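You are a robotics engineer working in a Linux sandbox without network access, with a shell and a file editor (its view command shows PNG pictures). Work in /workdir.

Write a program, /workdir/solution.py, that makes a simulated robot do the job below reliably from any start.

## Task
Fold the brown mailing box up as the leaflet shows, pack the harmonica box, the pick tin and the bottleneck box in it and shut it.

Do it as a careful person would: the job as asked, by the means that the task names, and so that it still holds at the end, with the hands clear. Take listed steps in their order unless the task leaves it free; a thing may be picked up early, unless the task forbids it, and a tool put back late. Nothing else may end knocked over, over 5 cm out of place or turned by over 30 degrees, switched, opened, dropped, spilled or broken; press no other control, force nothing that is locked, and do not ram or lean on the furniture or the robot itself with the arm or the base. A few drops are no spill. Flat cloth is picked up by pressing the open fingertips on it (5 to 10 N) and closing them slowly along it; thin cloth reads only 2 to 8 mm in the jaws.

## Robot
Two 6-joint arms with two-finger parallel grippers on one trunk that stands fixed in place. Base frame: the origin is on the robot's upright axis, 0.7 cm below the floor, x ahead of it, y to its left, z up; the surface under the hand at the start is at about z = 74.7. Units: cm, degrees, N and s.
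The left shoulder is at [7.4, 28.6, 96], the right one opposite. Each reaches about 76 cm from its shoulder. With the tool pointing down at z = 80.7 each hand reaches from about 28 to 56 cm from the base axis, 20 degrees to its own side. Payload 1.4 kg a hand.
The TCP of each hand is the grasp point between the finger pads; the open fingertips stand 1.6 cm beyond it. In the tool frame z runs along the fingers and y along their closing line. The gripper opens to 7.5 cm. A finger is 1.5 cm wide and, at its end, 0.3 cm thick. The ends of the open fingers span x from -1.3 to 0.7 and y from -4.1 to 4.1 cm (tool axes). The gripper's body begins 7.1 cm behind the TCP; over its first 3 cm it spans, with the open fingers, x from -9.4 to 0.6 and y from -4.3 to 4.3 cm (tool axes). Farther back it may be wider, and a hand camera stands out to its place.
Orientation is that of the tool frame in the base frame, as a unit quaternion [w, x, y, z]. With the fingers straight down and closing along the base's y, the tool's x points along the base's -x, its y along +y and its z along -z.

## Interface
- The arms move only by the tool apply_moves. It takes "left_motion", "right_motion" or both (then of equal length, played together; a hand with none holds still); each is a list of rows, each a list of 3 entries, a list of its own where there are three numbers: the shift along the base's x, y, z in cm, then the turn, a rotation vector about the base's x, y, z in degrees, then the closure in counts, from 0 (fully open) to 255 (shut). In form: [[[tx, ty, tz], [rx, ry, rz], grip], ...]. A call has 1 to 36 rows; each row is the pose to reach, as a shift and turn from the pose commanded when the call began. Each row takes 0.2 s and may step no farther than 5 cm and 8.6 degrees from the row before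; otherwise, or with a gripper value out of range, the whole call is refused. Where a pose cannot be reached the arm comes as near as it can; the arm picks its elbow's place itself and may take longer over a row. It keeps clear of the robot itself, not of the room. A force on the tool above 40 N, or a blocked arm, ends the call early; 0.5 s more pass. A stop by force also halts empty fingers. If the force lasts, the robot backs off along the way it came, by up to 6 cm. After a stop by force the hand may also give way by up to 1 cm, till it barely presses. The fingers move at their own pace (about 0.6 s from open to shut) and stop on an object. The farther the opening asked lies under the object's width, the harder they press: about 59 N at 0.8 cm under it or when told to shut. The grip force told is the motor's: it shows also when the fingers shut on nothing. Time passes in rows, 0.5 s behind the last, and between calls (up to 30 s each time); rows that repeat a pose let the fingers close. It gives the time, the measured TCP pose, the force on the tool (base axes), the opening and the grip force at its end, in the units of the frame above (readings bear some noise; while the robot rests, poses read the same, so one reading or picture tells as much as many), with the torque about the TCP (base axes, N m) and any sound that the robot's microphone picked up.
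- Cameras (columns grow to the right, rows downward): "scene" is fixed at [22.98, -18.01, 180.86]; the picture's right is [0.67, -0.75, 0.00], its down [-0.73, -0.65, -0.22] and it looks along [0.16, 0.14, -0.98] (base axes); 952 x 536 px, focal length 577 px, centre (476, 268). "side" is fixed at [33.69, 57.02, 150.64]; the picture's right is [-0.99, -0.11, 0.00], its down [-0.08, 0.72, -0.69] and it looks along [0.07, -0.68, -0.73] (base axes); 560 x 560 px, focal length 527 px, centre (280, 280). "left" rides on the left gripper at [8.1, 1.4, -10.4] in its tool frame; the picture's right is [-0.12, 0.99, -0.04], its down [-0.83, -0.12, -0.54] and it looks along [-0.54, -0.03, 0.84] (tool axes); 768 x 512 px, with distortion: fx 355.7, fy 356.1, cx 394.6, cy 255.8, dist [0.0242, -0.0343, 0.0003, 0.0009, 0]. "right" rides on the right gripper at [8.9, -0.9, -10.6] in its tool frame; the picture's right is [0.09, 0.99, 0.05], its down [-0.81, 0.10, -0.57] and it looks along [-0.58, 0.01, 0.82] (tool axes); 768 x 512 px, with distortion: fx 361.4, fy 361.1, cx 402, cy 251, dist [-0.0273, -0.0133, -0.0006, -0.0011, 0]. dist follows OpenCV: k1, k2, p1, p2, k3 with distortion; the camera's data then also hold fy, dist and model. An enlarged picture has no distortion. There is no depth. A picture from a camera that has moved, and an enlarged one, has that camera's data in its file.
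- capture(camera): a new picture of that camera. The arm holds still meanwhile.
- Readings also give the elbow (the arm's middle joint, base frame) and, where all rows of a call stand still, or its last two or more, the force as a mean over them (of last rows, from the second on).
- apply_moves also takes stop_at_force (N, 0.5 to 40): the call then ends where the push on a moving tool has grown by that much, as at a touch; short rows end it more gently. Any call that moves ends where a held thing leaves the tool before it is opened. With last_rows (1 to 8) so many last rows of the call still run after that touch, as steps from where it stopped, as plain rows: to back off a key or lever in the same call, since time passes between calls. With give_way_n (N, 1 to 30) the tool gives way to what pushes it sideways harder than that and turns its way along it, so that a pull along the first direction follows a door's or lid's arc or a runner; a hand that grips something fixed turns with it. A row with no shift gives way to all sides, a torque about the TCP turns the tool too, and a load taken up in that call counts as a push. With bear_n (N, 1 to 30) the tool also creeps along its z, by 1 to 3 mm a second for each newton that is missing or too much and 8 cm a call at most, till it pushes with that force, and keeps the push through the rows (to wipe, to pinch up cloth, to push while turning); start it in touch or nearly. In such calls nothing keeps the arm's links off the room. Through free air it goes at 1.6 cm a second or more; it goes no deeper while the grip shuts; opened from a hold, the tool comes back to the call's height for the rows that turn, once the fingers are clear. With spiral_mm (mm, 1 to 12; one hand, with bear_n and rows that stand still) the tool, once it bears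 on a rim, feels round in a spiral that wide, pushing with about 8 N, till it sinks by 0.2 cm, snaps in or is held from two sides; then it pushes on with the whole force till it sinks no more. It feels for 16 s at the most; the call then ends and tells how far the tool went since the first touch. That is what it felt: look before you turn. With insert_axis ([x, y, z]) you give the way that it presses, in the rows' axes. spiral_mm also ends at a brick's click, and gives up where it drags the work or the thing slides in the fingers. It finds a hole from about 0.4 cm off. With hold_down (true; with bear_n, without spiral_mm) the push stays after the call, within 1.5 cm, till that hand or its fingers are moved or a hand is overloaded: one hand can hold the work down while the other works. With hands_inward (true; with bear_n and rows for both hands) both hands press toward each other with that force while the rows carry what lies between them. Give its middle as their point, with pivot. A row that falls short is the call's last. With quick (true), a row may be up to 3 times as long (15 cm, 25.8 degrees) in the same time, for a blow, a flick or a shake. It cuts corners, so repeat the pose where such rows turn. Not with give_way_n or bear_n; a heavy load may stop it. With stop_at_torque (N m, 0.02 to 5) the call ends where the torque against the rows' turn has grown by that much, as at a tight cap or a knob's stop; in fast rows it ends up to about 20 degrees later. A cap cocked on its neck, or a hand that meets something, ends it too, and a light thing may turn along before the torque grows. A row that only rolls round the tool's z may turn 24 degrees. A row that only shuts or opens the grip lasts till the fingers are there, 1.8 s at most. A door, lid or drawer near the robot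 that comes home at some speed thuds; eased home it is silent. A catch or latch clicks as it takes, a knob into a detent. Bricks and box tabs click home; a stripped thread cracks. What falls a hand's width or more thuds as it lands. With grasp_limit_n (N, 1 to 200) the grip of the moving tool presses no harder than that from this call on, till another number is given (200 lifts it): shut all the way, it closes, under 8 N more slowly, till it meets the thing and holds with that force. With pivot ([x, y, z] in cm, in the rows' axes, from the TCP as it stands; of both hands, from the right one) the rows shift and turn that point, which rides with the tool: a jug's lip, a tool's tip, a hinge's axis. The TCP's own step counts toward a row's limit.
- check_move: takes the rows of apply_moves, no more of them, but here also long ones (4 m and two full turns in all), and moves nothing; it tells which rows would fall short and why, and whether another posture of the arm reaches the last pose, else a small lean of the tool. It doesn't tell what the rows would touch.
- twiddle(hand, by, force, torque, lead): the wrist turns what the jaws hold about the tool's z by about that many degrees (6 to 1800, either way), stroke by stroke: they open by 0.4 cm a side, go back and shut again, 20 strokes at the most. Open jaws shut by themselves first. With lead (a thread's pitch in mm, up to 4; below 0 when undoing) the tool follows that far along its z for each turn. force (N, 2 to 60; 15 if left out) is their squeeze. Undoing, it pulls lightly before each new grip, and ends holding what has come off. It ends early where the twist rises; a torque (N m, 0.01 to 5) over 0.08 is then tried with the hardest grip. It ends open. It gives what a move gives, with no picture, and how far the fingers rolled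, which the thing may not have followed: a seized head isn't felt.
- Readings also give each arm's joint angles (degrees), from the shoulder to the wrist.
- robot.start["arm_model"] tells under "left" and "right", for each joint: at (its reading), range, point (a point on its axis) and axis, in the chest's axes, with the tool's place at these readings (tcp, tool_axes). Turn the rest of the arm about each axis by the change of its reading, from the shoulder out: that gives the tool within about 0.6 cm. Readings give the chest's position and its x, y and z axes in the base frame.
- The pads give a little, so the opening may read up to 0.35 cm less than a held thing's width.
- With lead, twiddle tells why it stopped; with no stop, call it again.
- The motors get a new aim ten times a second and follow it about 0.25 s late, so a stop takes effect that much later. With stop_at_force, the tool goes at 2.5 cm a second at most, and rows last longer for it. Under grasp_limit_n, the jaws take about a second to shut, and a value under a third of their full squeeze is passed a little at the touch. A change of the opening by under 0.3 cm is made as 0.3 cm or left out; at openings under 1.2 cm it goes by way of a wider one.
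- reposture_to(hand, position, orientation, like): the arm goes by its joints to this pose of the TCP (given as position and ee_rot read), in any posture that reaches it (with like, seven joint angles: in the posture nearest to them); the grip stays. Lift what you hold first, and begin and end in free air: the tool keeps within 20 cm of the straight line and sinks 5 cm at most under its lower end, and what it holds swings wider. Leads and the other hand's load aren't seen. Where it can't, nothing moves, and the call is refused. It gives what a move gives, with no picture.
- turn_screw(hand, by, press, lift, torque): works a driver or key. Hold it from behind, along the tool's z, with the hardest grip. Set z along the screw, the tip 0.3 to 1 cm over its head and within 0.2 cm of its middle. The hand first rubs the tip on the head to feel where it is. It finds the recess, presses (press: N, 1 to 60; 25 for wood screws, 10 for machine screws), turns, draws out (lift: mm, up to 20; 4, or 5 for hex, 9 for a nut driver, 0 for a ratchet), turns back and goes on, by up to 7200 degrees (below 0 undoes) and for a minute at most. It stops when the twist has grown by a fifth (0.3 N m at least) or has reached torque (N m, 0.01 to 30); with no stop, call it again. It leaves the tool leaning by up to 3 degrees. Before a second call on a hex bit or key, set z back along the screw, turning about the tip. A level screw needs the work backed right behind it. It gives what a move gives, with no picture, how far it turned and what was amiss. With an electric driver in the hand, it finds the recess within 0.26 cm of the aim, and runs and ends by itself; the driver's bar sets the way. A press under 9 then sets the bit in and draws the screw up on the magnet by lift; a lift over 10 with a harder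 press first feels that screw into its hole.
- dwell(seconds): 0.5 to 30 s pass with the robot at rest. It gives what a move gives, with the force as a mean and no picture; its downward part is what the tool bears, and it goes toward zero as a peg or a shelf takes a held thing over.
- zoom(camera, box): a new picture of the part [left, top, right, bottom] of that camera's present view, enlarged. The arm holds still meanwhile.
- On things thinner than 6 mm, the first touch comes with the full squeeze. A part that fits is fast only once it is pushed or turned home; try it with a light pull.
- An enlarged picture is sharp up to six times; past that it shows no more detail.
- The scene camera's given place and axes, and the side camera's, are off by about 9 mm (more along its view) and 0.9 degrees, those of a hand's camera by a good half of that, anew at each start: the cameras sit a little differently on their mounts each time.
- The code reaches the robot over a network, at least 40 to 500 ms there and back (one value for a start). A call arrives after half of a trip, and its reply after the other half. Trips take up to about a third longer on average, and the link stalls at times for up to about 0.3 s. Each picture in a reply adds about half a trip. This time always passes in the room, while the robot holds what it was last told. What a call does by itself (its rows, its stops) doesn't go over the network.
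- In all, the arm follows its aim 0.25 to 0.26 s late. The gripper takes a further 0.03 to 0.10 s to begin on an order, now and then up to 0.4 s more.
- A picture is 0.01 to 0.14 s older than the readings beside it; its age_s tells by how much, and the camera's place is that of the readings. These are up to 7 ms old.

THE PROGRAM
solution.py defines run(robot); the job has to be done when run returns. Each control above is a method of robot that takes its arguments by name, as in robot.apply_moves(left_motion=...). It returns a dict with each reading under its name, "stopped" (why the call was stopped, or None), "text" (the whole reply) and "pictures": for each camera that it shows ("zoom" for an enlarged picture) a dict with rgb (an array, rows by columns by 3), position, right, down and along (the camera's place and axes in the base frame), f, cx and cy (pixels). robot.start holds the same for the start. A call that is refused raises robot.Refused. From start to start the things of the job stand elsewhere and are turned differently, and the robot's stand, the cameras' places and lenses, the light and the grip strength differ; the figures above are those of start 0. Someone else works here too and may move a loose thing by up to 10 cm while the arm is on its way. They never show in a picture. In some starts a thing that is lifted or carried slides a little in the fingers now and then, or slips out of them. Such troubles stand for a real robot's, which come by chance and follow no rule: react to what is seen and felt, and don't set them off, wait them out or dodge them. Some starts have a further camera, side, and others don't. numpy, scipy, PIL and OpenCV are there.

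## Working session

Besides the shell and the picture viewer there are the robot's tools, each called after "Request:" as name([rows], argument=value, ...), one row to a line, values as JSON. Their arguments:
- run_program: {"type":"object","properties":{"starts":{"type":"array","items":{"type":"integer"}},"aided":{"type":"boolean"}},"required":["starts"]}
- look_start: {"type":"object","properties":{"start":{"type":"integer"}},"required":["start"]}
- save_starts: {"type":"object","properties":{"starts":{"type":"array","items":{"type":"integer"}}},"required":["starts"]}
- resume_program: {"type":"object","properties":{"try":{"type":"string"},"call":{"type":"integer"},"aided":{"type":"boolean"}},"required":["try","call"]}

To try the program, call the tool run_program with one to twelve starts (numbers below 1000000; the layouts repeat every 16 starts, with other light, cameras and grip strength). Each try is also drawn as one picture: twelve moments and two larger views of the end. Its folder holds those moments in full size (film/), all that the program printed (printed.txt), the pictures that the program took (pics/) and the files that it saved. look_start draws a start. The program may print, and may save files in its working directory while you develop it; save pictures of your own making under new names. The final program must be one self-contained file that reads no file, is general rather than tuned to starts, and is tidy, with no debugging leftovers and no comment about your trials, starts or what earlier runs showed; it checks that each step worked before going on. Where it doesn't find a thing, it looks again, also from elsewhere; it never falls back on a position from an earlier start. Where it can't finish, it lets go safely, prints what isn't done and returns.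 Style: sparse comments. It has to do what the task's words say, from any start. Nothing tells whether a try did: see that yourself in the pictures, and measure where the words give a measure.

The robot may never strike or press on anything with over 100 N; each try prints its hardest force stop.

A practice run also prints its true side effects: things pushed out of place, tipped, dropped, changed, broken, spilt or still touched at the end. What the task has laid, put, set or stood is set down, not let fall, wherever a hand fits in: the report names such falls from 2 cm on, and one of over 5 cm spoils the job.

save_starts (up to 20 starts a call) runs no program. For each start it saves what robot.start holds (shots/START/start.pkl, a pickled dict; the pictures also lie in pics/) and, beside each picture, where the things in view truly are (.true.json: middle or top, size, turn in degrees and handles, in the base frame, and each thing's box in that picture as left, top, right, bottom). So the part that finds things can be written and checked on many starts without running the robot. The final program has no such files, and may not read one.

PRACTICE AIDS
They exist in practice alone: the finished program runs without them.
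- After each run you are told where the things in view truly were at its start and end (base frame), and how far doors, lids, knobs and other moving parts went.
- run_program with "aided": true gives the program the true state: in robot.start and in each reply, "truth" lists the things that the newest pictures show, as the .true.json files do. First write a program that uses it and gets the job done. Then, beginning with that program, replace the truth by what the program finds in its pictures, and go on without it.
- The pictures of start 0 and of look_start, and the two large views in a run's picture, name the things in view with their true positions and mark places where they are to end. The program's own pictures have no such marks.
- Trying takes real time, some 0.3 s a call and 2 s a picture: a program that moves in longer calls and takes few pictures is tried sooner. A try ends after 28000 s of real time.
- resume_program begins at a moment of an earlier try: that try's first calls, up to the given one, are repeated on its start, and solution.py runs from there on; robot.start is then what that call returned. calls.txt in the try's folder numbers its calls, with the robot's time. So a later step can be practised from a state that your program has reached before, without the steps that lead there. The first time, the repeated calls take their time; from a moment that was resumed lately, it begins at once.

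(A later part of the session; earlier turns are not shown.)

```bash
cd /workdir && cat src/find.py src/devrig.py
```

```text
# ---------------------------------------------------------------- finding things

def level_grid(xs, ys, cell):
    return np.stack(np.meshgrid(np.arange(*xs, cell), np.arange(*ys, cell), 0, indexing='ij'), -1)[:, :, 0]


CELL = 0.4
GRID, PATCH = level_grid((0, 96), (-70, 70), CELL), level_grid((-10, 10), (-10, 10), 0.1)


def from_above(view, grid):
    """The view's tones at the grid's points, and which of them it shows."""
    uv = view.project(grid)
    return view.sample(view.tones, uv), view.shows(uv)


def edge_field(tones):
    """Squared gradients as complex numbers, so that an edge's two senses agree."""
    down, across = np.gradient(tones, axis=(0, 1))
    return ((down + 1j * across) ** 2).sum(-1)


def morphed(image, how, cells):
    return cv2.morphologyEx(np.float32(image), how, cv2.getStructuringElement(cv2.MORPH_ELLIPSE, (2 * cells + 1,) * 2))


def blobs(mask, least):
    """A mask's connected parts, the largest first."""
    _, labels, stats, _ = cv2.connectedComponentsWithStats(np.uint8(mask))
    areas = stats[:, cv2.CC_STAT_AREA]
    return [labels == i for i in np.argsort(-areas) if i and areas[i] >= least]


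def like_wood(tones, shows):
    """Where the picture is bright and warm, as the table and the card are."""
    return shows & (tones[..., 0] > np.percentile(tones[shows, 0], 70) - 0.7) & (tones[..., 1] + tones[..., 2] > 0.3)


def border(points, count):
    """Evenly spaced points round the convex hull of these, and the outward directions there."""
    hull = cv2.convexHull(np.float32(points[:, :2]))[:, 0]
    hull = np.vstack([hull, hull[:1]])
    ends = np.r_[0, np.cumsum(norm(np.diff(hull, axis=0), axis=1))]
    at = np.linspace(0, ends[-1], 2 * count + 1)[1::2]
    side = np.searchsorted(ends, at) - 1
    along = unit(hull[side + 1] - hull[side])
    return hull[side] + (at - ends[side])[:, None] * along, along[:, ::-1] * [1, -1]


def search(view, z, shapes, within):
    """For each shape, given as border points and directions: how well the edges match it at best, and after which shift."""
    tones, shows = from_above(view, GRID + z * EZ)
    edges = edge_field(tones)
    edges *= shows * morphed(like_wood(tones, shows), cv2.MORPH_DILATE, 2) / (cv2.dilate(np.abs(edges), np.ones((5, 5))) + 0.025 ** 2)
    waves = np.stack(np.meshgrid(*map(np.fft.fftfreq, shows.shape), indexing='ij'), -1)
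    edges = fft2(edges) * (np.exp(-40 * dot(waves, waves)) - np.exp(-300 * dot(waves, waves)))
    shifts = waves.reshape(-1, 2) * shows.shape * CELL
    for P, along in shapes:
        here, on = (view.on_level(view.project(Q), z) for Q in (P, P + 0.1 * along))
        template, way = np.zeros(shows.shape, complex), (on - here) @ [10j, -10, 0]
        np.add.at(template, tuple((np.rint((here - GRID[0, 0]) / CELL).astype(int)[:, :2] % shows.shape).T), way ** 2 / (abs(way) + 0.01))
        match = ifft2(edges * fft2(template).conj()).real.ravel() * (norm(shifts, axis=1) < within)
        yield match.max(), shifts[match.argmax()]


class Item:
    """A thing told by its colour. `T` is at the middle of its foot, with x along it."""

    def __init__(self, name, size, colour):
        self.name, self.size, self.colour, self.round = name, V(*size), np.float32([0, *colour]), size[0] == size[1]
        ring = heading(np.arange(0, 360, 30)).T if self.round else itertools.product((-1, 1), repeat=2)
        self.corners = np.array([(x / 2, y / 2, z) for x, y in ring for z in (0, 1)]) * size
        self.coloured = np.maximum(self.corners, V(-99, -99, 0.6 * size[2] * self.round))
        self.T = self.prism = None

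    @property
    def place(self):
        return self.T[:3, 3]

    def lay(self, T):
        self.T, self.prism = T, Prism(moved(T, self.corners), T[2, 3] + self.size[2])

    def match(self, view, near, grid, odds=0):
        """The best pose on the grid, after how well (1 at most) edges follow its outline and the colour falls off across them."""
        def at(image, offsets):
            return np.array([np.roll(image, -k, (0, 1)) for k in np.rint(offsets / cell).astype(int)])
        level, cell = near[2] + 0.6 * self.size[2], norm(grid[0, 1] - grid[0, 0])
        tones, shows = from_above(view, grid * [1, 1, 0] + level * EZ)
        tones = cv2.GaussianBlur(tones, (0, 0), 0.2 / cell)
        likeness, edges = np.where(shows, tones @ self.colour, np.nan), edge_field(tones)
        edges /= np.abs(edges) + (0.09 * cell) ** 2
        best = -np.inf, None
        for yaw in [0] if self.round else np.arange(0, 180, 22.5 * cell):
            P, out = border(view.on_level(view.project(moved(lying(*near, yaw), self.coloured)), level) - near, 32)
            falls = np.tanh((at(likeness, P - 0.45 * out) - at(likeness, P + 0.45 * out)) / 0.2)
            fits = (at(edges, P) * np.complex64(out @ [1, -1j])[:, None, None] ** 2).real * (0.65 + 0.35 * falls)
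            scores = cv2.GaussianBlur(np.nansum(fits, 0) / np.maximum(np.isfinite(fits).sum(0), 24), (0, 0), 0.2 / cell)
            i = np.unravel_index(np.argmax(scores + odds), scores.shape)
            best = max(best, ((scores + odds)[i], lying(*grid[i][:2], near[2], yaw)), key=lambda found: found[0])
        return best


VANTAGES = ((0.3, 0, 12), (0.3, 60, 9), (0.7, -50, 7))
UNCHANGED = ((0, {}),)


class Finder(Planner):
    def __init__(self, robot):
        super().__init__(robot)
        self.board = Item('board', (24.8, 14, 0.9), (-0.8, -0.8))
        self.items = [Item('harmonica box', (11, 3.45, 2.5), (-0.3, -1)), Item('pick tin', (5.25, 5.25, 2.2), (1, -0.3)),
                      Item('bottleneck box', (7.2, 3, 3), (-0.6, 1))]
        self.table, self.clutter, self.contents, self.outcomes = None, [], {}, UNCHANGED
        for key, value, doubt in (('x', 38, 20), ('y', 10, 20), ('z', 74.2, 1.2)):
            self.belief.expect(key, value, doubt)

    @property
    def things(self):
        return {**dict(enumerate(self.clutter)), **{item.name: item.prism for item in self.items + [self.board] if item.prism}}

    def survey(self):
        """Finds the blank, learns the arms' and cameras' errors from it, and maps what else is on the table."""
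        for arm in self.arms:
            self.park(arm)
        overview = self.view('scene')
        self.find_blank()
        self.map_table(overview)
        for arm in (self.right, self.left):
            for vantage, opening in enumerate((FULL_OPENING, 0, 0)):
                self.overlook(arm, self.box.at(0, 3, 0), vantage, opening)
                if vantage < 2:
                    self.sight_fingers(arm)
                if not self.look([arm.name]):
                    self.review(arm)
            self.park(arm)
        self.look(self.fixed)
        self.map_table(overview)
        for item in sorted(self.items, key=lambda item: not item.round):
            self.find(item)
        self.find_board(overview)

    def overlook(self, arm, point, vantage, opening=None):
        """Brings a hand's camera over a point, or as near as is easy."""
        slant, roll, height = VANTAGES[vantage]
        out = unit((point - V(6, 30 * arm.side, 0)) * [1, 1, 0])
        shifts = np.array(block(range(-24, 13, 2), range(-20, 21, 4), range(0, 21, 4)))
        poses = pose(point + height * EZ + shifts, np.tile(frame(slant * out - EZ, rot(EZ, roll) @ -out), (len(shifts), 1, 1)))
        hand = hand_at(arm, poses, FULL_OPENING)
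        scores = np.min([2 * arm.ease(poses), room(hand, self.box) / 3, self.clear_of_things(hand) / 3], 0)
        self.travel(arm, poses[np.argmax(np.minimum(scores, 1) - norm(shifts, axis=1) / 100)], opening)

    def vantages(self, points, arm=None):
        """Cameras to look with: as things stand, and then after bringing a free hand over each of these points."""
        yield [*self.fixed, *([arm.name] if arm else [])]
        for vantage, point in itertools.product(range(len(VANTAGES)), points):
            arm = self.left if point[1] > 0 else self.right
            with contextlib.suppress(Mishap):
                self.park(self.other(arm))
                self.overlook(arm, point, vantage)
            yield [*self.fixed, arm.name]

    def whereabouts(self, view, box, turns, within):
        """Where a wide search of a view finds the box, as changes of x, y and yaw, the best first."""
        shapes = [box.but({'yaw': box['yaw'] + turn}).edges(view.p, True)[1:3] for turn in turns]
        scores, shifts = map(np.array, zip(*search(view, box['z'], shapes, within)))
        peaks = (scores >= np.roll(scores, 1)) & (scores >= np.roll(scores, -1))
        return [V(*shifts[i], turns[i]) for i in np.argsort(-scores) if peaks[i]]

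    def look(self, cameras, outcomes=UNCHANGED, within=0):
        """Updates the estimate from new pictures, if they bear out one of the outcomes here or `within` so many cm."""
        box = self.box.but(outcomes[0][1])
        views = [self.view(camera, *((box.at(0, 6, 2), max(60, 44 + 1.6 * within)) if camera in self.fixed else ())) for camera in cameras]
        turns, count = (range(-180, 180, 3), 6) if within > 20 else (range(-36, 37, 3), 2)
        places = [(0, {})]
        for view in views[:len(cameras) - (len(cameras) > len(self.fixed))] if within else []:
            for rank, change in enumerate(self.whereabouts(view, box, turns, within)[:count]):
                if norm(change / [1, 1, 3]) < 1.5:
                    break
                places += [(-5 - rank, {key: (box[key] + by, doubt) for key, by, doubt in zip(PLACE, change, (2, 2, 3))})]
        guesses = [(odds + more, {**{name: (angle, 6) for name, angle in angles.items()}, **place})
                   for odds, angles in outcomes for more, place in places]
        return self.belief.weigh(views, guesses) > SEEN

    def find_blank(self):
        if not any(self.look(cameras, within=30) or cameras[-1] not in self.fixed and self.look(cameras[-1:], within=30)
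                   for cameras in self.vantages([V(34, y, self.box['z'] + 12) for y in (10, -10)])):
            raise Trouble('the blank is not to be seen')

    def expect(self, angles, *others):
        """Notes what the coming stroke should do to the creases. It may fall short, or end in one of the other ways."""
        box = self.box
        self.outcomes = [(odds, {name: box[name] + share * (angle - box[name]) for name, angle in angles.items()})
                         for share, odds in ((1, 0), (0.7, -3), (0.35, -3), (0, -2))] + [(-3, other) for other in others]

    def review(self, arm, slid=0.7):
        """Looks what a stroke has done, and where the box lies now."""
        self.belief.loosen(['x', 'y'], slid)
        self.belief.loosen(['yaw'], 3 * slid)
        self.belief.loosen([key for key in KEYS[4:] if abs(self.box[key]) > 5], 1.5)
        if not self.look([*self.fixed, arm.name], self.outcomes, 14):
            raise Mishap('the box is not as expected')
        self.outcomes = UNCHANGED

    def map_table(self, view):
        box = self.box
        view.place(view.terms @ self.belief.x)
        tones, shows = from_above(view, GRID + box['z'] * EZ)
        wood = blobs(morphed(like_wood(tones, shows), cv2.MORPH_OPEN, 3), 0)[0]
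        wood &= np.min(list(box.distances(GRID + box['z'] * EZ).values()), 0) > 1
        self.table = Prism(GRID[wood], box['z'], 0.6)
        darker = (tones < np.median(tones[wood], 0) - V(0.35, 0.2, 0)).all(-1)
        self.clutter = [Prism(GRID[part], box['z'] + 12, 1) for part in blobs(morphed(shows & darker, cv2.MORPH_OPEN, 3), 500)
                        if np.mean(self.table.beside(GRID[part]) < 0) > 0.4]

    def find_board(self, view):
        middle = np.median([item.place for item in self.items], 0)
        self.board.lay(self.board.match(view, V(*middle[:2], self.box['z']), GRID, -norm((GRID - middle)[..., :2], axis=-1) / 40)[1])

    def odds(self):
        """Nought on the grid where a thing can lie, and far less elsewhere."""
        return -9.0 * np.any([GRID[..., 0] < 18] + [prism.beside(GRID) < 1 for prism in self.clutter], 0)

    def ground(self, point):
        """The point of the box's floor, the board or the table at that place."""
        box = self.box
        inside = PANELS['floor'].beside(inv(box.T) @ V(*point, 1)) < 0
        on_board = not self.board.prism or self.board.prism.beside(point) < 0
        return V(*point[:2], box['z'] + (2 * HALF_CARD if inside else self.board.size[2] * on_board))

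    def spot(self, item, near, cameras):
        """Looks for a thing, most of all near that place, and tells whether it was seen."""
        found = []
        for camera in cameras:
            view = self.view(camera, *((near, 70) if camera in self.fixed else ()))
            away = norm((GRID - near)[..., :2], axis=-1)
            place = self.ground(item.match(view, self.ground(near), GRID, self.odds() - away / 100)[1][:3, 3])
            score, T = item.match(view, place, PATCH + place)
            score -= norm(place - near) / 200
            found += [(score + 0.2 * (camera not in self.fixed), T)] if score > 0.54 else []
        if found:
            item.lay(max(found, key=lambda pair: pair[0])[1])
        return bool(found)

    def find(self, item, arm=None):
        near = next((other.place for other in [item] + self.items if other.T is not None), V(58, -10, self.box['z']))
        if not any(self.spot(item, near, cameras) for cameras in self.vantages([near, self.box.at(0, 0, 3)], arm)):
            raise Trouble('the %s is not to be seen' % item.name)


import pickle, time, base64, zlib
np.set_printoptions(suppress=True, precision=2, linewidth=220)
TR={'left side':'side-','right side':'side+','left front ear':'front ear-','right front ear':'front ear+','left back ear':'back ear-','right back ear':'back ear+','front wall':'front','wall top':'top','inner wall':'inner','back wall':'back','lid':'lid','left lid wing':'wing-','right lid wing':'wing+','lid flap':'flap'}
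AB={'side-':'S-','side+':'S+','front ear-':'FE-','front ear+':'FE+','back ear-':'BE-','back ear+':'BE+','front':'F','top':'T','inner':'I','back':'B','lid':'L','wing-':'W-','wing+':'W+','flap':'FL'}
def truebox(T):
    b=T['base']; B=Box(x=b['centre'][0],y=b['centre'][1],z=(b['centre'][2]+sum(b['foot_top_z']))/3-0.15,yaw=b['yaw'])
    for k,v in TR.items():
        if k in T: B[v]=T[k]['now']
    if b['tilt']>6 and B['back']>6:
        t=B['tip']=b['tilt']; B['x'],B['y'],_=B.at(0,-9.15*(1-cosd(t)),0); B['z']-=9.15*sind(t)
    return B
def draw(view,box,col=(0,255,0),im=None,r=20):
    if im is None: im=view.rgb[:,:,::-1].copy()
    k,P,*_=box.edges(view.p); UV=view.project(P)
    for kk,uv,ok in zip(k,UV,view.shows(UV)):
        if ok: cv2.circle(im,(int(uv[0]*16),int(uv[1]*16)),r,col if not EDGE_CREASE[kk] else (255,128,0),-1,cv2.LINE_AA,4)
    return im
SAVED=STAGE=UNTIL=None; NOSIDE=False; VERBOSE=()
STAGES=['survey','fold_sides','fold_ears','fold_front','fold_back','fold_wings','pack_all','shut_lid']
import io,traceback
Plain=Job
LAST=[0,0]; _weigh=Belief.weigh
def weigh(b,views,guesses):
    LAST[:]=_weigh(b,views,guesses),guesses; return LAST[0]
Belief.weigh=weigh
class Job(Plain):
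    verbose=False
    def __init__(self, robot):
        self.truth={}; self.n=0; self.shots=[]; self.t=0; self.tag=''; self.fresh=set(); self.chosen=''
        self.robot=robot
        if not SAVED: super().__init__(robot)
        else:
            class U(pickle.Unpickler):
                def persistent_load(s,k): return self if k=='self' else globals()[k]
            self.__dict__.update(min((U(io.BytesIO(zlib.decompress(base64.b64decode(s)))).load() for s in SAVED),key=lambda d:sum(norm((a.reading@pose(-TIP))[:3,3]-robot.start[a.name+'_position']) for a in d['arms'])+abs(d['t']-robot.start['t'])))
            for a in self.arms: a.error=self.belief.x[self.belief.part[a.name+' arm']]
        if NOSIDE is True or NOSIDE==2 and not SAVED and round(self.fixed['scene'].p0[0]*100)%2: self.fixed.pop('side',None)
        self.log('cameras',*self.fixed)
        self.note(robot.start)
    def mark(self,name):
        self.call('dwell',seconds=0.5)
        for v in self.fixed.values(): v.rgb=v.tones=v.free=None
        class P(pickle.Pickler):
            def persistent_id(s,o): return 'self' if o is self else o.__name__ if isinstance(o,type) and globals().get(o.__name__) is o and o.__module__==__name__ else None
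        f=io.BytesIO(); P(f).dump({k:v for k,v in self.__dict__.items() if k not in('robot','shots','views','reply')})
        open('mark_%s.txt'%name,'w').write(base64.b64encode(zlib.compress(f.getvalue())).decode())
        self.log('MARK',name,self.n,'t=%.0f'%self.t)
    def log(self,*a):
        with open('log.txt','a') as f: print(*a,file=f)
    def note(self,r):
        self.t=r.get('t',self.t); self.reply=r
        for t in r.get('truth') or []:
            k=t['name'].replace('brown mailing box','').strip() or 'base'; self.truth[k]=t; self.fresh.add(TR.get(k,k))
    def call(self,control,**kw):
        self.n+=1
        if control=='apply_moves': self.fresh=set()
        r=super().call(control,**kw); self.note(r)
        if control not in('zoom','capture','check_move'):
            extra=[l for l in r['text'].split('\n') if not re.match(r'(None|stops so|t:|left_|right_|chest|left joints|right joints)',l)]
            if extra: self.log('   !! [%d]'%self.n,self.tag,re.sub(r'\(the readings.*|out of reach, app.*?can:','',' / '.join(extra)))
        return r
    def play(self,arm,rows,options,*a):
        ok=super().play(arm,rows,options,*a); r=self.reply
        with open('moves.pkl','ab') as f: pickle.dump(dict(n=self.n,ok=ok,side=arm.side,sent=arm.sent,rows=rows,read=arm.reading,F=r[arm.name+'_contact_force'],Fm=arm.force,M=r[arm.name+'_moment'],tag=self.tag,w=arm.opening),f)
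        with open('long.txt','a') as f: print(self.state(),file=f)
        if self.tag.split(' ')[0] in VERBOSE and not self.__dict__.get('travelling'): self.snap()
        return ok
    def travel(self,*a,**k):
        self.travelling=True
        try: super().travel(*a,**k)
        finally: self.travelling=False
    def view(self,camera,*a):
        v=super().view(camera,*a); v.n,v.cam=self.n,camera; self.__dict__.setdefault('views',[]).append(v); del self.views[:-6]
        return v
    def keep(self,view,im=None):
        cv2.imwrite('v%04d.jpg'%view.n,view.rgb[:,:,::-1] if im is None else im,[1,85])
        self.shots.append(dict(n=view.n,cam=view.cam,tag=self.tag))
        pickle.dump(self.shots,open('shots.pkl','wb'))
    def packview(self,v):
        return dict(view={a:b for a,b in v.__dict__.items() if a not in('rgb','tones','free')},rgb=cv2.imencode('.jpg',v.rgb,[1,97,cv2.IMWRITE_JPEG_SAMPLING_FACTOR,0x111111])[1],free=cv2.imencode('.png',v.free)[1])
    def look(self,cameras,*a,**k):
        before=(self.belief.x.copy(),self.belief.C.copy())
        ok=super().look(cameras,*a,**k); vs=self.views[-len(cameras):]; s,guesses=LAST
        for v in vs: self.keep(v,draw(v,self.box))
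        pickle.dump(dict(views=[self.packview(v) for v in vs],before=before,truth=self.truth,fresh=self.fresh,a=[guesses],tag=self.tag,s=s),open('f%04d.pkl'%self.n,'wb'))
        if s<0.55 and len(cameras)>1 or s<0.55 and 'scene' in cameras: self.log('   [%d] %s %s %.2f'%(self.n,self.tag,'+'.join(c[:2] for c in cameras),s))
        return ok
    def spot(self,item,near,cameras):
        ok=super().spot(item,near,cameras); vs=self.views[-len(cameras):]; t=self.truth.get(item.name)
        for v in vs:
            im=v.rgb[:,:,::-1].copy()
            if ok: cv2.polylines(im,[cv2.convexHull(np.int32(v.project(moved(item.T,item.corners))))],True,(0,255,0),1)
            self.keep(v,im)
        pickle.dump(dict(views=[self.packview(v) for v in vs],near=near,item=item.name,truth=self.truth,x=self.belief.x),open('i%04d.pkl'%self.n,'wb'))
        self.log('   [%d] spot %s %s'%(self.n,item.name[:4],'+'.join(c[:2] for c in cameras)),'LOST' if not ok else item.place.round(1),*([] if not(ok and t) else ['err',(item.place-V(*t['centre'][:2],t['foot_top_z'][0])).round(1),'' if item.round else '%+.0f'%wrap(atand(item.T[1,0],item.T[0,0])-t['yaw'],180),'TILT%d'%t['tilt'] if t['tilt']>3 else '']))
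        return ok
    def snap(self,size=44,at=(0,3,3)):
        self.keep(self.view('side' if 'side' in self.fixed else 'scene',min((a.tip for a in self.arms if not a.holding and not (a.push==HOLD).all()),key=lambda p:norm(p-self.box.at(0,5,0))),30))
    def review(self,*a,**k):
        r=super().review(*a,**k); self.log(self.state(True)); return r
    def set_hands(self,o):
        if o.score<0.5: self.log('   set %s %.2f'%(self.tag,o.score),o.arm and o.arm.name)
        return super().set_hands(o)
    def recover(self):
        self.log('   MISHAP',self.tag,sys.exc_info()[1]); super().recover(); self.log(self.state(True))
    def state(self,review=False):
        b=self.box; f=lambda v,d:'['+' '.join('%.*f'%(d,x) for x in v)+']'
        T=truebox(self.truth) if 'base' in self.truth else b; key='was%d'%review
        was=self.__dict__.get(key,Box()); self.__dict__[key]=dict(T)
        d=[wrap(b[k]-T[k]) for k in STATE[:4]]; s=''
        if max(abs(wrap(T[k]-was[k])) for k in STATE)>1: s+='box %.1f %.1f %.0f '%(T['x'],T['y'],T['yaw'])+('tilt%d '%self.truth['base']['tilt'] if 'base' in self.truth and self.truth['base']['tilt'] else '')
        if (np.abs(d)>[.5,.5,.35,2]).any(): s+='ERR(%+.1f %+.1f %+.1f %+.0f) '%tuple(d)
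        wrong=lambda k: review and k in self.fresh and abs(b[k]-T[k])>5 and k not in('top','inner')
        s+=' '.join('%s=%.0f%s'%(AB[k],T[k],'(%.0f)'%b[k] if wrong(k) else '') for k in AB if abs(T[k]-was[k])>1.5 or wrong(k))
        if not review: s+=''.join(' | %s%s F%s w%.1f'%(a.name[0].upper(),f((inv(b.T)@a.pose)[:3,3],1),f(a.force@b.T[:3,:3],0),a.opening) for a in self.arms if a.tip[2]<b['z']+20 and not (a.push==HOLD).all())
        return '[%d] %s: %s'%(self.n,self.tag,s)
import sys
def tagged(name):
    def f(self,*a,**k):
        if name in STAGES and not (STAGES.index(STAGE) if STAGE else -1)<STAGES.index(name)<=(STAGES.index(UNTIL) if UNTIL else 9): return
        old=self.tag; self.tag=' '.join([name]+[AB.get(v,v) if isinstance(v,str) else v.name[:4] if isinstance(v,Item) else '%.0f,%.0f,%.0f'%(v['x'],v['y'],v['yaw']) for v in (a[0][-1:] if name=='carry' else a[:1]) if isinstance(v,(str,Item,Box))])
        try: r=getattr(Plain,name)(self,*a,**k)
        except Exception as e:
            if name in STAGES: self.log('TROUBLE',self.tag,repr(e),*([] if isinstance(e,Trouble) else traceback.format_exc().split('\n')[-7:-2]))
            raise
        if name in STAGES: self.mark(name)
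        self.tag=old; return r
    setattr(Job,name,f)
for _n in STAGES+'break_crease stand_up overbend carry fold_ear lift_front roll_front lift_back raise_back lay_lid shut pack draw press_front tuck change_hold'.split(): tagged(_n)
def why(g,st,box=None):
    box=box or g.box
    for arm in [a for a in g.arms if not a.holding and st.only in (None,a)]:
        P=box.T@st.poses; E=arm.ease(P)
        R=np.array([room(hand_at(arm,st.poses[:,i],s.opening),box.but(s.angles),s.floor,st.held) for i,s in enumerate(st.stages[:1]+st.stages)]).T+0.5
        C=np.array([g.clear_of_things(hand_at(arm,P[:,i],s.opening),st.held) for i,s in enumerate(st.stages[:1]+st.stages)]).T/1.5
        i=np.argmax(np.min([E,R,C],0).min(1))
        g.log('  why',arm.name,'x%.0f t%.0f'%(st.grips[i][0,3],atand(st.grips[i][0,2],st.grips[i][2,2])),'ease',E[i].round(1),'room',R[i].round(1),'things',C[i].round(1),'q',Posture(arm.side,P[i,np.argmin(E[i])]).q.round())
```

```bash
cd /workdir && for k in 0 2 3 10 11; do echo "== $k"; ./lg 085_start$k 200 'MARK pack_all' | tail -5; done; for k in 1 5; do echo "=== $k"; ./lg 085_start$k 170 | tail -22; done
```

```text
== 0
runs/085_start0
[540] shut: B=88 L=94(87) FL=85
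[547] shut: L=94(87)
   [567] shut sc+si+le 0.54
[567] shut: box 38.0 7.7 174 
== 2
runs/085_start2
[603] shut: B=88 L=94 W-=95(90) FL=85
== 3
runs/085_start3
[648] shut: 
[673] shut: B=88 L=94 FL=85
== 10
runs/085_start10
[528] shut: B=88 L=94 FL=85
== 11
runs/085_start11
[576] shut: B=88 L=94 FL=85
=== 1
[241] BE-: BE-=89
[258] lift_front: S+=80 F=25
[270] carry 36,4,175: box 36.6 3.2 174 F=21
   !! [293] roll_front heard: click, click
[300] roll_front: S-=89 S+=89 FE-=90 FE+=90 F=90 T=80 I=99
[315] lift_back: B=21
[319] carry 35,10,165: box 36.5 9.2 164 tilt1 
[330] raise_back: B=37
[336] lay_lid: box 36.6 9.3 164 tilt47 B=47
[347] bc FL: FL=15
[360] stand_up FL: FL=54
[372] bc W-: 
[383] bc W-: 
[395] bc W-: W-=13
[409] stand_up W-: W-=64
[423] overbend W-: W-=96
[428] lay_lid: box 36.4 9.6 165 B=34
[433] change_hold: 
[445] carry 41,13,166: box 42.1 12.4 164 
[454] lay_lid: box 41.7 12.3 164 tilt47 B=47(42)
   set bc W+ 0.00 None
TROUBLE bc W+ Trouble('no hand reaches')
=== 5
[16] survey: ERR(+1.8 -2.0 +1.5 +0) 
[20] survey: ERR(+1.8 -2.0 +1.4 +1) 
[27] survey: ERR(+1.8 -2.0 +1.4 +1) 
[33] survey: ERR(+1.8 -2.1 +1.4 +1) 
[37] survey: ERR(+1.8 -2.0 +1.3 +1) 
   [40] spot pick sc [64.2 -8.1 75.4] err [ 2.3 -1.5  1.3]  
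   [41] spot harm sc [66.7  0.7 75.4] err [ 2.1 -1.5  1.3] +2 
   [42] spot bott sc [ 57.3 -10.2  75.4] err [ 2.5 -1.8  1.3] +1 
[54] bc S-: ERR(+0.6 -1.3 +0.8 +1) S-=16
[68] stand_up S-: ERR(+0.9 -1.3 +0.7 +1) S-=65
[80] overbend S-: S-=83
[90] bc S+: S+=17
[104] stand_up S+: S+=65
[116] overbend S+: S+=85
[129] carry 38,-3,-1: box 38.2 -1.4 -1 
[133] FE+: 
[145] FE+: FE+=-6(27)
[149] FE+: FE+=-6(30)
[159] FE+: FE+=-6(29)
[163] FE+: FE+=-6(27)
[173] FE+: FE+=-6(26)
TROUBLE fold_ears Trouble('the front ear+ stays at 26 degrees')
```

```bash
cd /workdir && ./ll 085_start5 116 150 170; python3 tools.py -r 085_start5 -n '126<n<147' -c 4 -H 330
```

```text
[118]  | L[-8.9 0.1 7.5] F[0 -1 2] w3.9
[120]  | L[-9.3 -0.0 7.2] F[-1 3 2] w3.9
[121]  | L[-9.1 -0.0 2.0] F[-0 0 2] w3.9
[122] S-=89 | L[-8.8 0.0 2.0] F[0 -0 0] w0.2
[123] box 38.3 -1.3 -1 S-=87 | L[-27.1 -15.5 2.4] F[-0 6 2] w0.2
[124]  | L[-27.2 -15.7 2.3] F[1 4 3] w0.2
[125]  | L[-27.4 -15.7 2.4] F[1 -6 5] w0.2
[126] S-=83 | L[-8.8 0.2 1.7] F[0 1 2] w4.5
[127]  | L[-9.2 0.4 6.5] F[1 -0 -2] w4.5
[130]  | L[-9.7 0.1 6.4] F[-1 2 -1] w4.5 | R[9.4 -14.4 7.3] F[2 0 2] w4.0
[134]  | L[-4.5 16.7 4.6] F[1 0 2] w0.0 | R[9.5 -14.4 7.3] F[2 -0 1] w4.0
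[135]  | R[9.5 -14.4 7.3] F[1 -0 0] w4.0
[136]  | R[9.4 -14.2 7.0] F[-1 -1 1] w4.0
[137]  | R[9.4 -13.3 3.4] F[-1 -1 3] w4.0
[138]  | R[9.2 -13.3 3.1] F[2 -0 -1] w2.2
[139]  | R[5.6 -6.0 3.3] F[-3 -2 0] w0.0
[141]  | R[4.3 -9.8 2.9] F[-3 0 0] w0.0
[142]  | R[4.3 -9.8 2.9] F[1 0 -1] w3.0
[143]  | R[3.7 -10.1 7.0] F[-2 -1 0] w3.0
[146]  | R[6.8 -13.7 7.2] F[-4 -0 -0] w4.0
[150]  | R[6.9 -13.7 7.0] F[0 0 1] w4.0
/workdir/runs/085_start5 7
```

View /workdir/tmp/v.png

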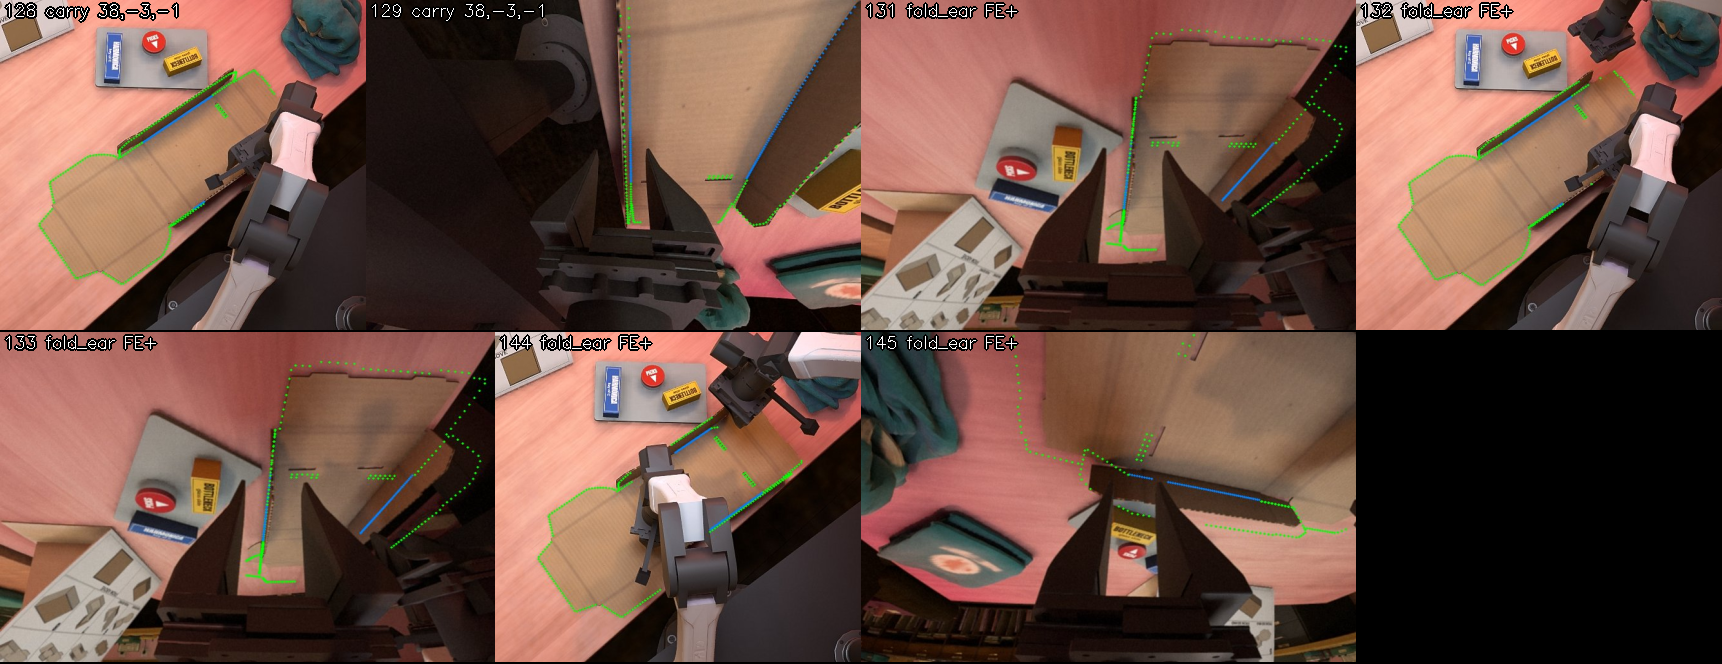

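```bash
cd /workdir && cat refit.py u.py; cat src/arm.py src/view.py
```

```text
from u import *
d=getp(sys.argv[1],'f%04d'%int(sys.argv[2])); T=truebox(d['truth']); print({k:round(v,1) for k,v in T.items() if abs(v)>3})
for odds,guess in d['a'][0] if d['a'] else [(0,{})]:
    b=Belief(); b.x[:],b.C=d['before'][0].copy(),d['before'][1].copy()
    for k,(v,s) in guess.items(): b.expect(k,v,s)
    fits=[b.absorb(v) for v in d['views']]
    print(odds,{k:round(v[0],1) for k,v in guess.items()},[(round(f.score),round(f.support,2),f.good) for f in fits],{k:round(b.box[k],1) for k in guess})
from dev import *
def unpack(d):
    v=View.__new__(View); v.__dict__.update(d['view']); v.rgb=cv2.imdecode(d['rgb'],1); v.free=cv2.imdecode(d['free'],0)
    log=np.log(cv2.GaussianBlur(v.rgb.astype(np.float32),(0,0),0.7)+12); v.tones=log@np.float32([[1/3,1.4,0.5],[1/3,-1.4,0.5],[1/3,0,-1.0]]); return v
def rundir(r): return sorted(glob.glob(f'/workdir/runs/{r}*'))[0]
def getp(r,name):
    d=pickle.load(open(f'{rundir(r)}/{name}.pkl','rb')); d['views']=[unpack(v) for v in d['views']]; return d
def topview(g,boxes=(),k=5):
    im=np.full((90*k,130*k,3),255,np.uint8); px=lambda P:np.int32(np.stack([(65-P[...,1])*k,(90-P[...,0])*k],-1))
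    G=np.stack(np.meshgrid(90-np.arange(90*k)/k,65-np.arange(130*k)/k,indexing='ij'),-1)
    im[g.table.beside(G)<0]=(200,225,240)
    for p in g.things.values(): im[p.beside(G)<0]=im[p.beside(G)<0]*0.7
    for s in(1,-1): cv2.circle(im,tuple(map(int,px(V(6,30*s)))),52*k,(0,0,0),1); cv2.circle(im,tuple(map(int,px(V(6,30*s)))),3*k,(0,0,0),-1)
    cv2.rectangle(im,tuple(map(int,px(V(14,41)))),tuple(map(int,px(V(-14,-41)))),(0,0,0))
    for i,b in enumerate(boxes):
        col=[(0,0,255),(0,140,0),(255,0,0),(200,0,200),(0,140,255),(120,120,0),(0,0,0)][i%7]
        for n in (NAMES if i==0 else ['floor','lid']): cv2.polylines(im,[px(moved(b.T,np.c_[PANELS[n].outline,0*PANELS[n].outline[:,0]]))],True,col,1)
    return im


# ---------------------------------------------------------------- the arms
# A hand's place is always that of the middle between its fingertips.

TIP = V(-0.25, 0, 1.6)
WRIST = V(-4.4, 0, -16.67) - TIP
UPPER_ARM, FOREARM, WRIST_LINK, ELBOW_KINK = 26.4, 25.23, 7.4, 13.76
FULL_OPENING = 7.5
JOINT_STIFFNESS = V(80, 80, 80, 10, 10, 10)
NO_PUSH = np.zeros(6)


def force(f, lever=(0, 0, 0)):
    return np.r_[f, np.cross(lever, f)]


def nudged(T, shift):
    return pose(T[:3, 3] + shift[3:], from_rotvec(shift[:3]) @ T[:3, :3])


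def between(T, goal):
    return np.r_[rotvec((goal @ inv(T))[:3, :3]), (goal - T)[:3, 3]]


def hand_pose(side, q):
    q = np.moveaxis(q, -1, 0)[..., None]
    out, n = EX * cosd(q[0]) + EY * sind(q[0]), EY * cosd(q[0]) - EX * sind(q[0])
    upper, fore, d = (out * sind(a) + EZ * cosd(a) for a in (q[1], q[1] + q[2] - ELBOW_KINK, q[1] + q[2] + q[3]))
    z, x0 = d * cosd(q[4]) - n * sind(q[4]), np.cross(n, d)
    x = x0 * cosd(q[5]) + np.cross(z, x0) * sind(q[5])
    R = np.stack([x, np.cross(z, x), z], -1)
    return pose(V(6, 30 * side, 96) + 2 * out + UPPER_ARM * upper + FOREARM * fore + WRIST_LINK * d - R @ WRIST, R)


class Posture:
    """The joints of an arm whose hand has the pose `T`, which may be a stack of poses."""

    def __init__(self, side, T):
        root, (tip, R) = V(6, 30 * side, 96), split(T)
        wrist, z = tip + R @ WRIST, R[..., 2]
        out = unit((wrist - root) * [1, 1, 0])
        n = np.cross(EZ, out)
        d = unit(z - n * dot(z, n)[..., None])
        shoulder, knuckle = root + 2 * out, wrist - WRIST_LINK * d
        r, h = dot(knuckle - shoulder, out), (knuckle - shoulder)[..., 2]
        self.stretch = np.hypot(r, h)
        c = np.clip((self.stretch ** 2 - UPPER_ARM ** 2 - FOREARM ** 2) / (2 * UPPER_ARM * FOREARM), -1, 1)
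        q2 = atand(r, h) - atand(FOREARM * np.sqrt(1 - c * c), UPPER_ARM + FOREARM * c)
        q3 = np.degrees(np.arccos(c)) + ELBOW_KINK
        q4 = wrap(atand(dot(d, out), d[..., 2]) - q2 - q3)
        q5 = -np.degrees(np.arcsin(dot(z, n)))
        x0 = np.cross(n, d)
        q6 = atand(dot(np.cross(x0, R[..., 0]), z), dot(x0, R[..., 0]))
        self.q = np.stack([atand(out[..., 1], out[..., 0]), q2, q3, q4, q5, q6], -1)
        elbow = shoulder + UPPER_ARM * (out * sind(q2)[..., None] + EZ * cosd(q2)[..., None])
        self.side, self.T, self.tip, self.R, self.down = side, T, tip, R, d
        self.points, self.axes = [root, shoulder, elbow, knuckle, wrist, wrist], [EZ, n, n, n, x0, z]

    def margin(self, zeros=0):
        """Degrees left to the nearest end of a joint."""
        q = np.abs(self.q - zeros)
        return np.min([(50.6 - self.stretch) * 5, 170 - q[..., 2], 87 - q[..., 3], 84 - q[..., 4], 117 - q[..., 5]], 0)

    def links(self):
        """The arm above the hand as (end, end, radius)."""
        _, shoulder, elbow, knuckle, wrist, _ = self.points
        return [(shoulder, elbow, 4.5), (elbow, knuckle, 4.0), (knuckle, wrist, 3.8), (wrist, wrist - 7 * self.axes[4], 3.4)]

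    def joint_effects(self):
        return np.array([np.r_[a, np.radians(np.cross(a, self.tip - p))] for a, p in zip(self.axes, self.points)]).T

    def torques(self, push):
        """The joints' torques for a push, given as force (N) and moment (N cm) about the fingertips."""
        return np.stack([dot(a, np.cross(self.tip - p, push[:3]) + push[3:]) for a, p in zip(self.axes, self.points)], -1) / 100

    def pushing(self, push):
        """The pose to ask for so that the soft joints give that push at this one."""
        return hand_pose(self.side, self.q + np.degrees(self.torques(push) / JOINT_STIFFNESS))

    def error_terms(self, push=NO_PUSH):
        """How the hand's true place depends on the joints' zeros, their sag, their play and the arm's seat."""
        _, shoulder, elbow, knuckle, wrist, _ = self.points
        masses = [(1.3, (shoulder + elbow) / 2), (0.9, (elbow + knuckle) / 2),
                  (0.45, knuckle + 5 * self.down - 5 * self.axes[4]), (0.35, wrist + 3 * self.axes[5]),
                  (0.7, self.tip + self.R @ V(-3.95, 0, -9.1))]
        load = V(0, *[0.098 * sum(m * (c - self.points[j]) for m, c in masses[j - 1:]) @ np.cross(self.axes[j], EZ)
                      for j in range(1, 6)]) - self.torques(push)
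        J = self.joint_effects()
        return np.hstack([J, (J * load)[:, 1:5], (J * np.tanh(load / V(1, 1, 1, 0.1, 0.05, 1)))[:, 3:5], np.eye(6)])


ARM_ERROR = np.r_[np.zeros(6), 0.03, 0.04, 0.25, 0.25, 0.22, 0.05, np.zeros(6)]
ARM_DOUBT = np.r_[0.6, 0.8, 0.6, 2.0, 1.8, 1.8, 0.03, 0.04, 0.1, 0.1, 0.08, 0.05, [0.15] * 3, [0.15] * 3]
JOINT_SCATTER = V(0.14, 0.04, 0.07, 0.12, 0.12, 0.25)


def block(xs, ys, zs):
    return list(itertools.product(xs, ys, zs))


def hand_pieces(opening, camera):
    """The hand as convex pieces, in tool axes from the fingertips: four of the fingers, then body and camera."""
    pieces = []
    for s in (1, -1):
        def ys(thickness):
            return s * opening / 2, s * (opening / 2 + thickness)
        middle = block((-5.0, 0.75), ys(1.5), [-4.9])
        pieces += [block((-0.55, 0.55), ys(0.25), [0]) + middle,
                   middle + block([-9.15], ys(2.2), [-6.3]) + block((-9.15, 0.85), ys(2.5), [-8.2])]
    wide = max(4.3, opening / 2 + 2.5)
    pieces += [block((-9.15, 0.85), (-wide, wide), (-8.0, -10.8)), block((-9.0, -1.2), (-3, 3), (-10.8, -16)),
               np.array(block((-1.5, 1.5), (-1.3, 1.3), (-1.6, 1.4))) + camera + V(0.5, 0, -0.6),
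               np.array(block((-9.5, 0), (-0.7, 0.7), (-1.2, 0))) + camera]
    return [np.array(p, float) for p in pieces]


def hand_balls(opening, camera):
    """The hand as balls (x, y, z, radius), which are the more generous the farther they are from the fingertips."""
    balls = []
    for depth in (0.25, 0.9, 1.6, 2.4, 3.3, 4.4, 5.7, 7.2):
        r = np.interp(depth, [0, 4.9, 8.2], [0.13, 0.75, 1.25])
        xs = np.linspace(np.interp(depth, [0, 4.9, 6.3], [-0.55, -5.0, -9.15]) + r, 0.65 - r, 3 + (depth > 5))
        balls += [(*c, r) for c in block(xs, (-opening / 2 - r, opening / 2 + r), [-depth])]
    wide = max(4.3, opening / 2 + 2.5) - 1.5
    balls += [(*c, 1.6) for c in block((-7.7, -4.2, -0.7), np.linspace(-wide, wide, 4), [-9.4])]
    balls += [(-5, 0, -13, 3.7), (*(camera + V(0.5, 0, -0.7)), 1.9)] + [(*(camera - V(x, 0, 0.6)), 0.9) for x in (2.5, 5)]
    balls = np.array(balls)
    balls[:, 3] += 0.06 * norm(balls[:, :3] * [1, 0, 1], axis=1)
    return balls


class Arm:
    holding = None

    def __init__(self, name, start):
        self.name, self.side = name, 1 if name == 'left' else -1
        self.error = ARM_ERROR
        self.read(start)
        self.wanted = self.sent = self.reading
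        self.wanted_opening, self.push, self.astray = self.opening, NO_PUSH, False
        self.camera = (inv(self.reading) @ V(*start['pictures'][name]['position'], 1))[:3]

    def read(self, reply):
        w, x, y, z = reply[self.name + '_ee_rot']
        self.reading = pose(reply[self.name + '_position'], Rotation.from_quat([x, y, z, w]).as_matrix()) @ pose(TIP)
        self.force = V(*reply.get(self.name + '_mean force', reply[self.name + '_contact_force']))
        self.opening = reply[self.name + '_grip_width']

    def shift(self, T, push):
        return Posture(self.side, T).error_terms(push) @ self.error

    def truly(self, T):
        return nudged(T, self.shift(T, self.push))

    def as_read(self, T, push):
        return nudged(T, -self.shift(nudged(T, -self.shift(T, push)), push))

    @property
    def pose(self):
        return self.truly(self.reading)

    @property
    def tip(self):
        return self.pose[:3, 3]

    @property
    def aim(self):
        return self.truly(self.wanted)

    @property
    def empty(self):
        return self.opening < 0.08

    def bulk(self, posture):
        """The whole arm as a few large balls: their middles and radii."""
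        hand = np.array([(0, 0, -1, 1.5), (-2, 0, -5, 3.5), (-4, 0, -10, 5), (*self.camera, 2)])
        links = [(a + (b - a) * u, r) for (a, b, r), n in zip(posture.links(), (3, 5, 1, 2)) for u in np.linspace(1, 0, n, False)]
        middles = np.concatenate([moved(posture.T, hand[:, :3]), np.stack([c for c, _ in links], -2)], -2)
        return middles, np.r_[hand[:, 3], [r for _, r in links]]

    def ease(self, T):
        """How well poses keep from the joints' ends, the robot's shelf and its shoulders: 1 is ample, 0 is not at all."""
        posture = Posture(self.side, T)
        hand = moved(T, np.array([(-1.9, 0, -2.7), (-3.8, 0, -7.2), self.camera]))
        P = np.concatenate([hand, np.stack(posture.points[3:5], -2)], -2)
        shelf = norm(np.maximum(np.abs(P - V(0, 0, 81.7)) - V(14, 41, 0.8), 0), axis=-1)
        seats = norm(np.maximum(np.abs(np.abs(P) - V(6, 30, 91.4)) - V(0, 0, 6.4), 0), axis=-1) - 3.5
        body = (np.minimum(shelf, seats) - V(8.4, 10.5, 5.8, 9, 7)).min(-1)
        return np.minimum((posture.margin(self.error[:6]) - 2) / 10, body / 3)


# ---------------------------------------------------------------- pictures

class View:
    """A picture with its camera. `shift` (turn in degrees about `pivot`, then cm) corrects the camera's place."""

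    def __init__(self, pic):
        self.rgb = np.asarray(pic['rgb'])
        self.h, self.w = self.rgb.shape[:2]
        u, _, vt = np.linalg.svd(np.column_stack([pic['right'], pic['down'], pic['along']]))
        self.R0, self.p0 = u @ vt, V(*pic['position'])
        self.f = V(pic['f'], pic.get('fy') or pic['f'])
        self.c = V(pic['cx'], pic['cy']) - 0.5
        self.dist = np.zeros(5) if pic.get('dist') is None else V(*pic['dist'])
        self.pivot = self.p0
        self.free = np.ones((self.h, self.w), np.uint8)
        self.place(np.zeros(6))
        log = np.log(cv2.GaussianBlur(self.rgb.astype(np.float32), (0, 0), 0.7) + 12)
        self.tones = log @ np.float32([[1 / 3, 1.4, 0.5], [1 / 3, -1.4, 0.5], [1 / 3, 0, -1.0]])

    def place(self, shift):
        self.shift = shift
        turn = from_rotvec(shift[:3])
        self.R, self.p = turn @ self.R0, self.pivot + turn @ (self.p0 - self.pivot) + shift[3:]

    def project(self, P):
        d = (np.asarray(P, float) - self.p) @ self.R
        z = np.maximum(d[..., 2], 0.05)
        x, y = d[..., 0] / z, d[..., 1] / z
        k1, k2, p1, p2, k3 = self.dist
        r = np.minimum(x * x + y * y, 1.1 * ((self.c / self.f) ** 2).sum())
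        s = 1 + r * (k1 + r * (k2 + r * k3))
        xc, yc = np.clip(x, -2, 2), np.clip(y, -2, 2)
        return self.c + self.f * np.stack([x * s + 2 * p1 * xc * yc + p2 * (r + 2 * xc * xc),
                                           y * s + 2 * p2 * xc * yc + p1 * (r + 2 * yc * yc)], -1)

    def rays(self, uv):
        xy = cv2.undistortPoints(((np.reshape(uv, (-1, 1, 2)) - self.c) / self.f), np.eye(3), self.dist)[:, 0]
        d = np.column_stack([xy, np.ones(len(xy))]) @ self.R.T
        return d / np.linalg.norm(d, axis=1)[:, None]

    def on_level(self, uv, z):
        d = self.rays(uv)
        return self.p + d * ((z - self.p[2]) / d[:, 2:])

    def sample(self, image, uv):
        uv = uv.astype(np.float32)
        return cv2.remap(image, uv[..., 0], uv[..., 1], cv2.INTER_LINEAR, borderMode=cv2.BORDER_REPLICATE)

    def hide(self, points, margin=0.0):
        depth = (points - self.p) @ self.R[:, 2]
        if depth.max() > 1.5:
            hull = cv2.convexHull(np.clip(self.project(points[depth > 1]), -5000, 5000).astype(np.int32))
            cv2.fillConvexPoly(self.free, hull, 0)
            cv2.polylines(self.free, [hull], True, 0, int(min(2 * margin * self.f[0] / depth.max() + 3, 400)))

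    def shows(self, uv):
        u, v = np.rint(np.clip(uv[..., 0], 0, self.w - 1)).astype(int), np.rint(np.clip(uv[..., 1], 0, self.h - 1)).astype(int)
        return (u > 2) & (u < self.w - 3) & (v > 2) & (v < self.h - 3) & (self.free[v, u] > 0)


class EdgeLines:
    """For each border sample of the box in a view: the picture's edges near it, and how it moves with the unknowns."""

    def __init__(self, view, box, basis, width):
        k, P, along, out, face = box.edges(view.p)
        uv = view.project(P)
        D = np.stack([view.project(P + 0.01 * e) - uv for e in np.eye(3)], -1) / 0.01
        t = np.einsum('nij,nj->ni', D, along)
        scale = view.f[0] / np.maximum((P - view.p) @ view.R[:, 2], 1)
        keep = view.shows(uv) & (np.linalg.norm(t, axis=1) > 0.2 * scale) & ((P - view.p) @ view.R[:, 2] > 2)
        k, P, out, face, uv, D, t, scale = (a[keep] for a in (k, P, out, face, uv, D, t, scale))
        self.k, self.uv = k, uv
        self.weight = np.minimum(np.linalg.norm(t, axis=1) / scale, 1) * np.where(EDGE_CREASE[k] > 0, 0.4, 1.0)
        t = t / np.linalg.norm(t, axis=1)[:, None]
        n = t[:, ::-1] * [1, -1]
        n = n * np.where(np.einsum('ni,nij,nj->n', n, D, out) < 0, -1, 1)[:, None]
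        self.n = n
        g = np.einsum('ni,nij->nj', n, D)
        self.J = np.hstack([np.einsum('nj,njk->nk', g, box.jacobian(k, P)),
                            -np.radians(np.cross(P - view.pivot - view.shift[3:], g)), -g]) @ basis
        self.sigma = np.hypot(0.6, scale * np.where(EDGE_CREASE[k] > 0, 0.09, 0.04))
        self.spread = np.linalg.norm(self.J, axis=1) * width
        self.at, self.strength = np.zeros((len(k), 6)), np.zeros((len(k), 6))
        if not len(k):
            return
        reach = int(np.clip(np.max(2.5 * self.spread + 3 * self.sigma), 8, 90))
        steps = np.arange(-reach - 3, reach + 4)
        grid = uv[:, None] + steps[None, :, None] * n[:, None]
        side = (np.clip(0.12 * scale, 1, 2.5)[:, None] * t)[:, None]
        profile = sum(view.sample(view.tones, grid + j * side) for j in range(-2, 3)) / 5
        step = (profile[:, 4:] + profile[:, 3:-1] - profile[:, 1:-3] - profile[:, :-4]) / 2
        size = np.linalg.norm(step, axis=2)
        cut_shows = (EDGE_CREASE[k] == 0) & (-2 * HALF_CARD * (g * face).sum(1) > 1.0)
        size[cut_shows[:, None] & (step[:, :, 0] > 0)] *= 0.15
        a, b, c = size[:, :-2], size[:, 1:-1], size[:, 2:]
        peak = (b >= a) & (b > c) & view.shows(grid[:, 3:-3])
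        floor = 0.03 + 2 * np.percentile(size, 35, axis=1)[:, None]
        strength = np.where(peak, b ** 3 / (b ** 3 + floor ** 3), 0)
        at = steps[3:-3] + np.clip(0.5 * (a - c) / np.minimum(a - 2 * b + c, -1e-6), -0.5, 0.5)
        rank = strength * np.exp(-0.5 * (at / (2 * self.spread + 4 * self.sigma)[:, None]) ** 2)
        best = np.argsort(-rank, 1)[:, :6]
        self.at, self.strength = np.take_along_axis(at, best, 1), np.take_along_axis(strength, best, 1)


CLUTTER, SEEN = 0.12, 0.45


def settle(lines, x, x0, blurs):
    """Robust least squares on edge candidates, from blurred to sharp; unknowns are in units of their doubt."""
    J, at, strength, sigma, weight = lines.J, lines.at, lines.strength, lines.sigma, lines.weight
    for blur in blurs:
        s = np.hypot(sigma, blur)
        r = at - (J @ x)[:, None]
        like = strength * np.exp(-0.5 * (r / s[:, None]) ** 2)
        share = like / (like.sum(1) + CLUTTER)[:, None] * (0.35 * weight / s ** 2)[:, None]
        H = (J * share.sum(1)[:, None]).T @ J + np.eye(len(x))
        x = x + np.linalg.solve(H, J.T @ (share * r).sum(1) - (x - x0))
    like = (strength * np.exp(-0.5 * ((at - (J @ x)[:, None]) / s[:, None]) ** 2)).max(1)
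    return x, H, like, 0.35 * weight @ np.log((1 + like / CLUTTER) / 3) - 0.5 * (x - x0) @ (x - x0)
```

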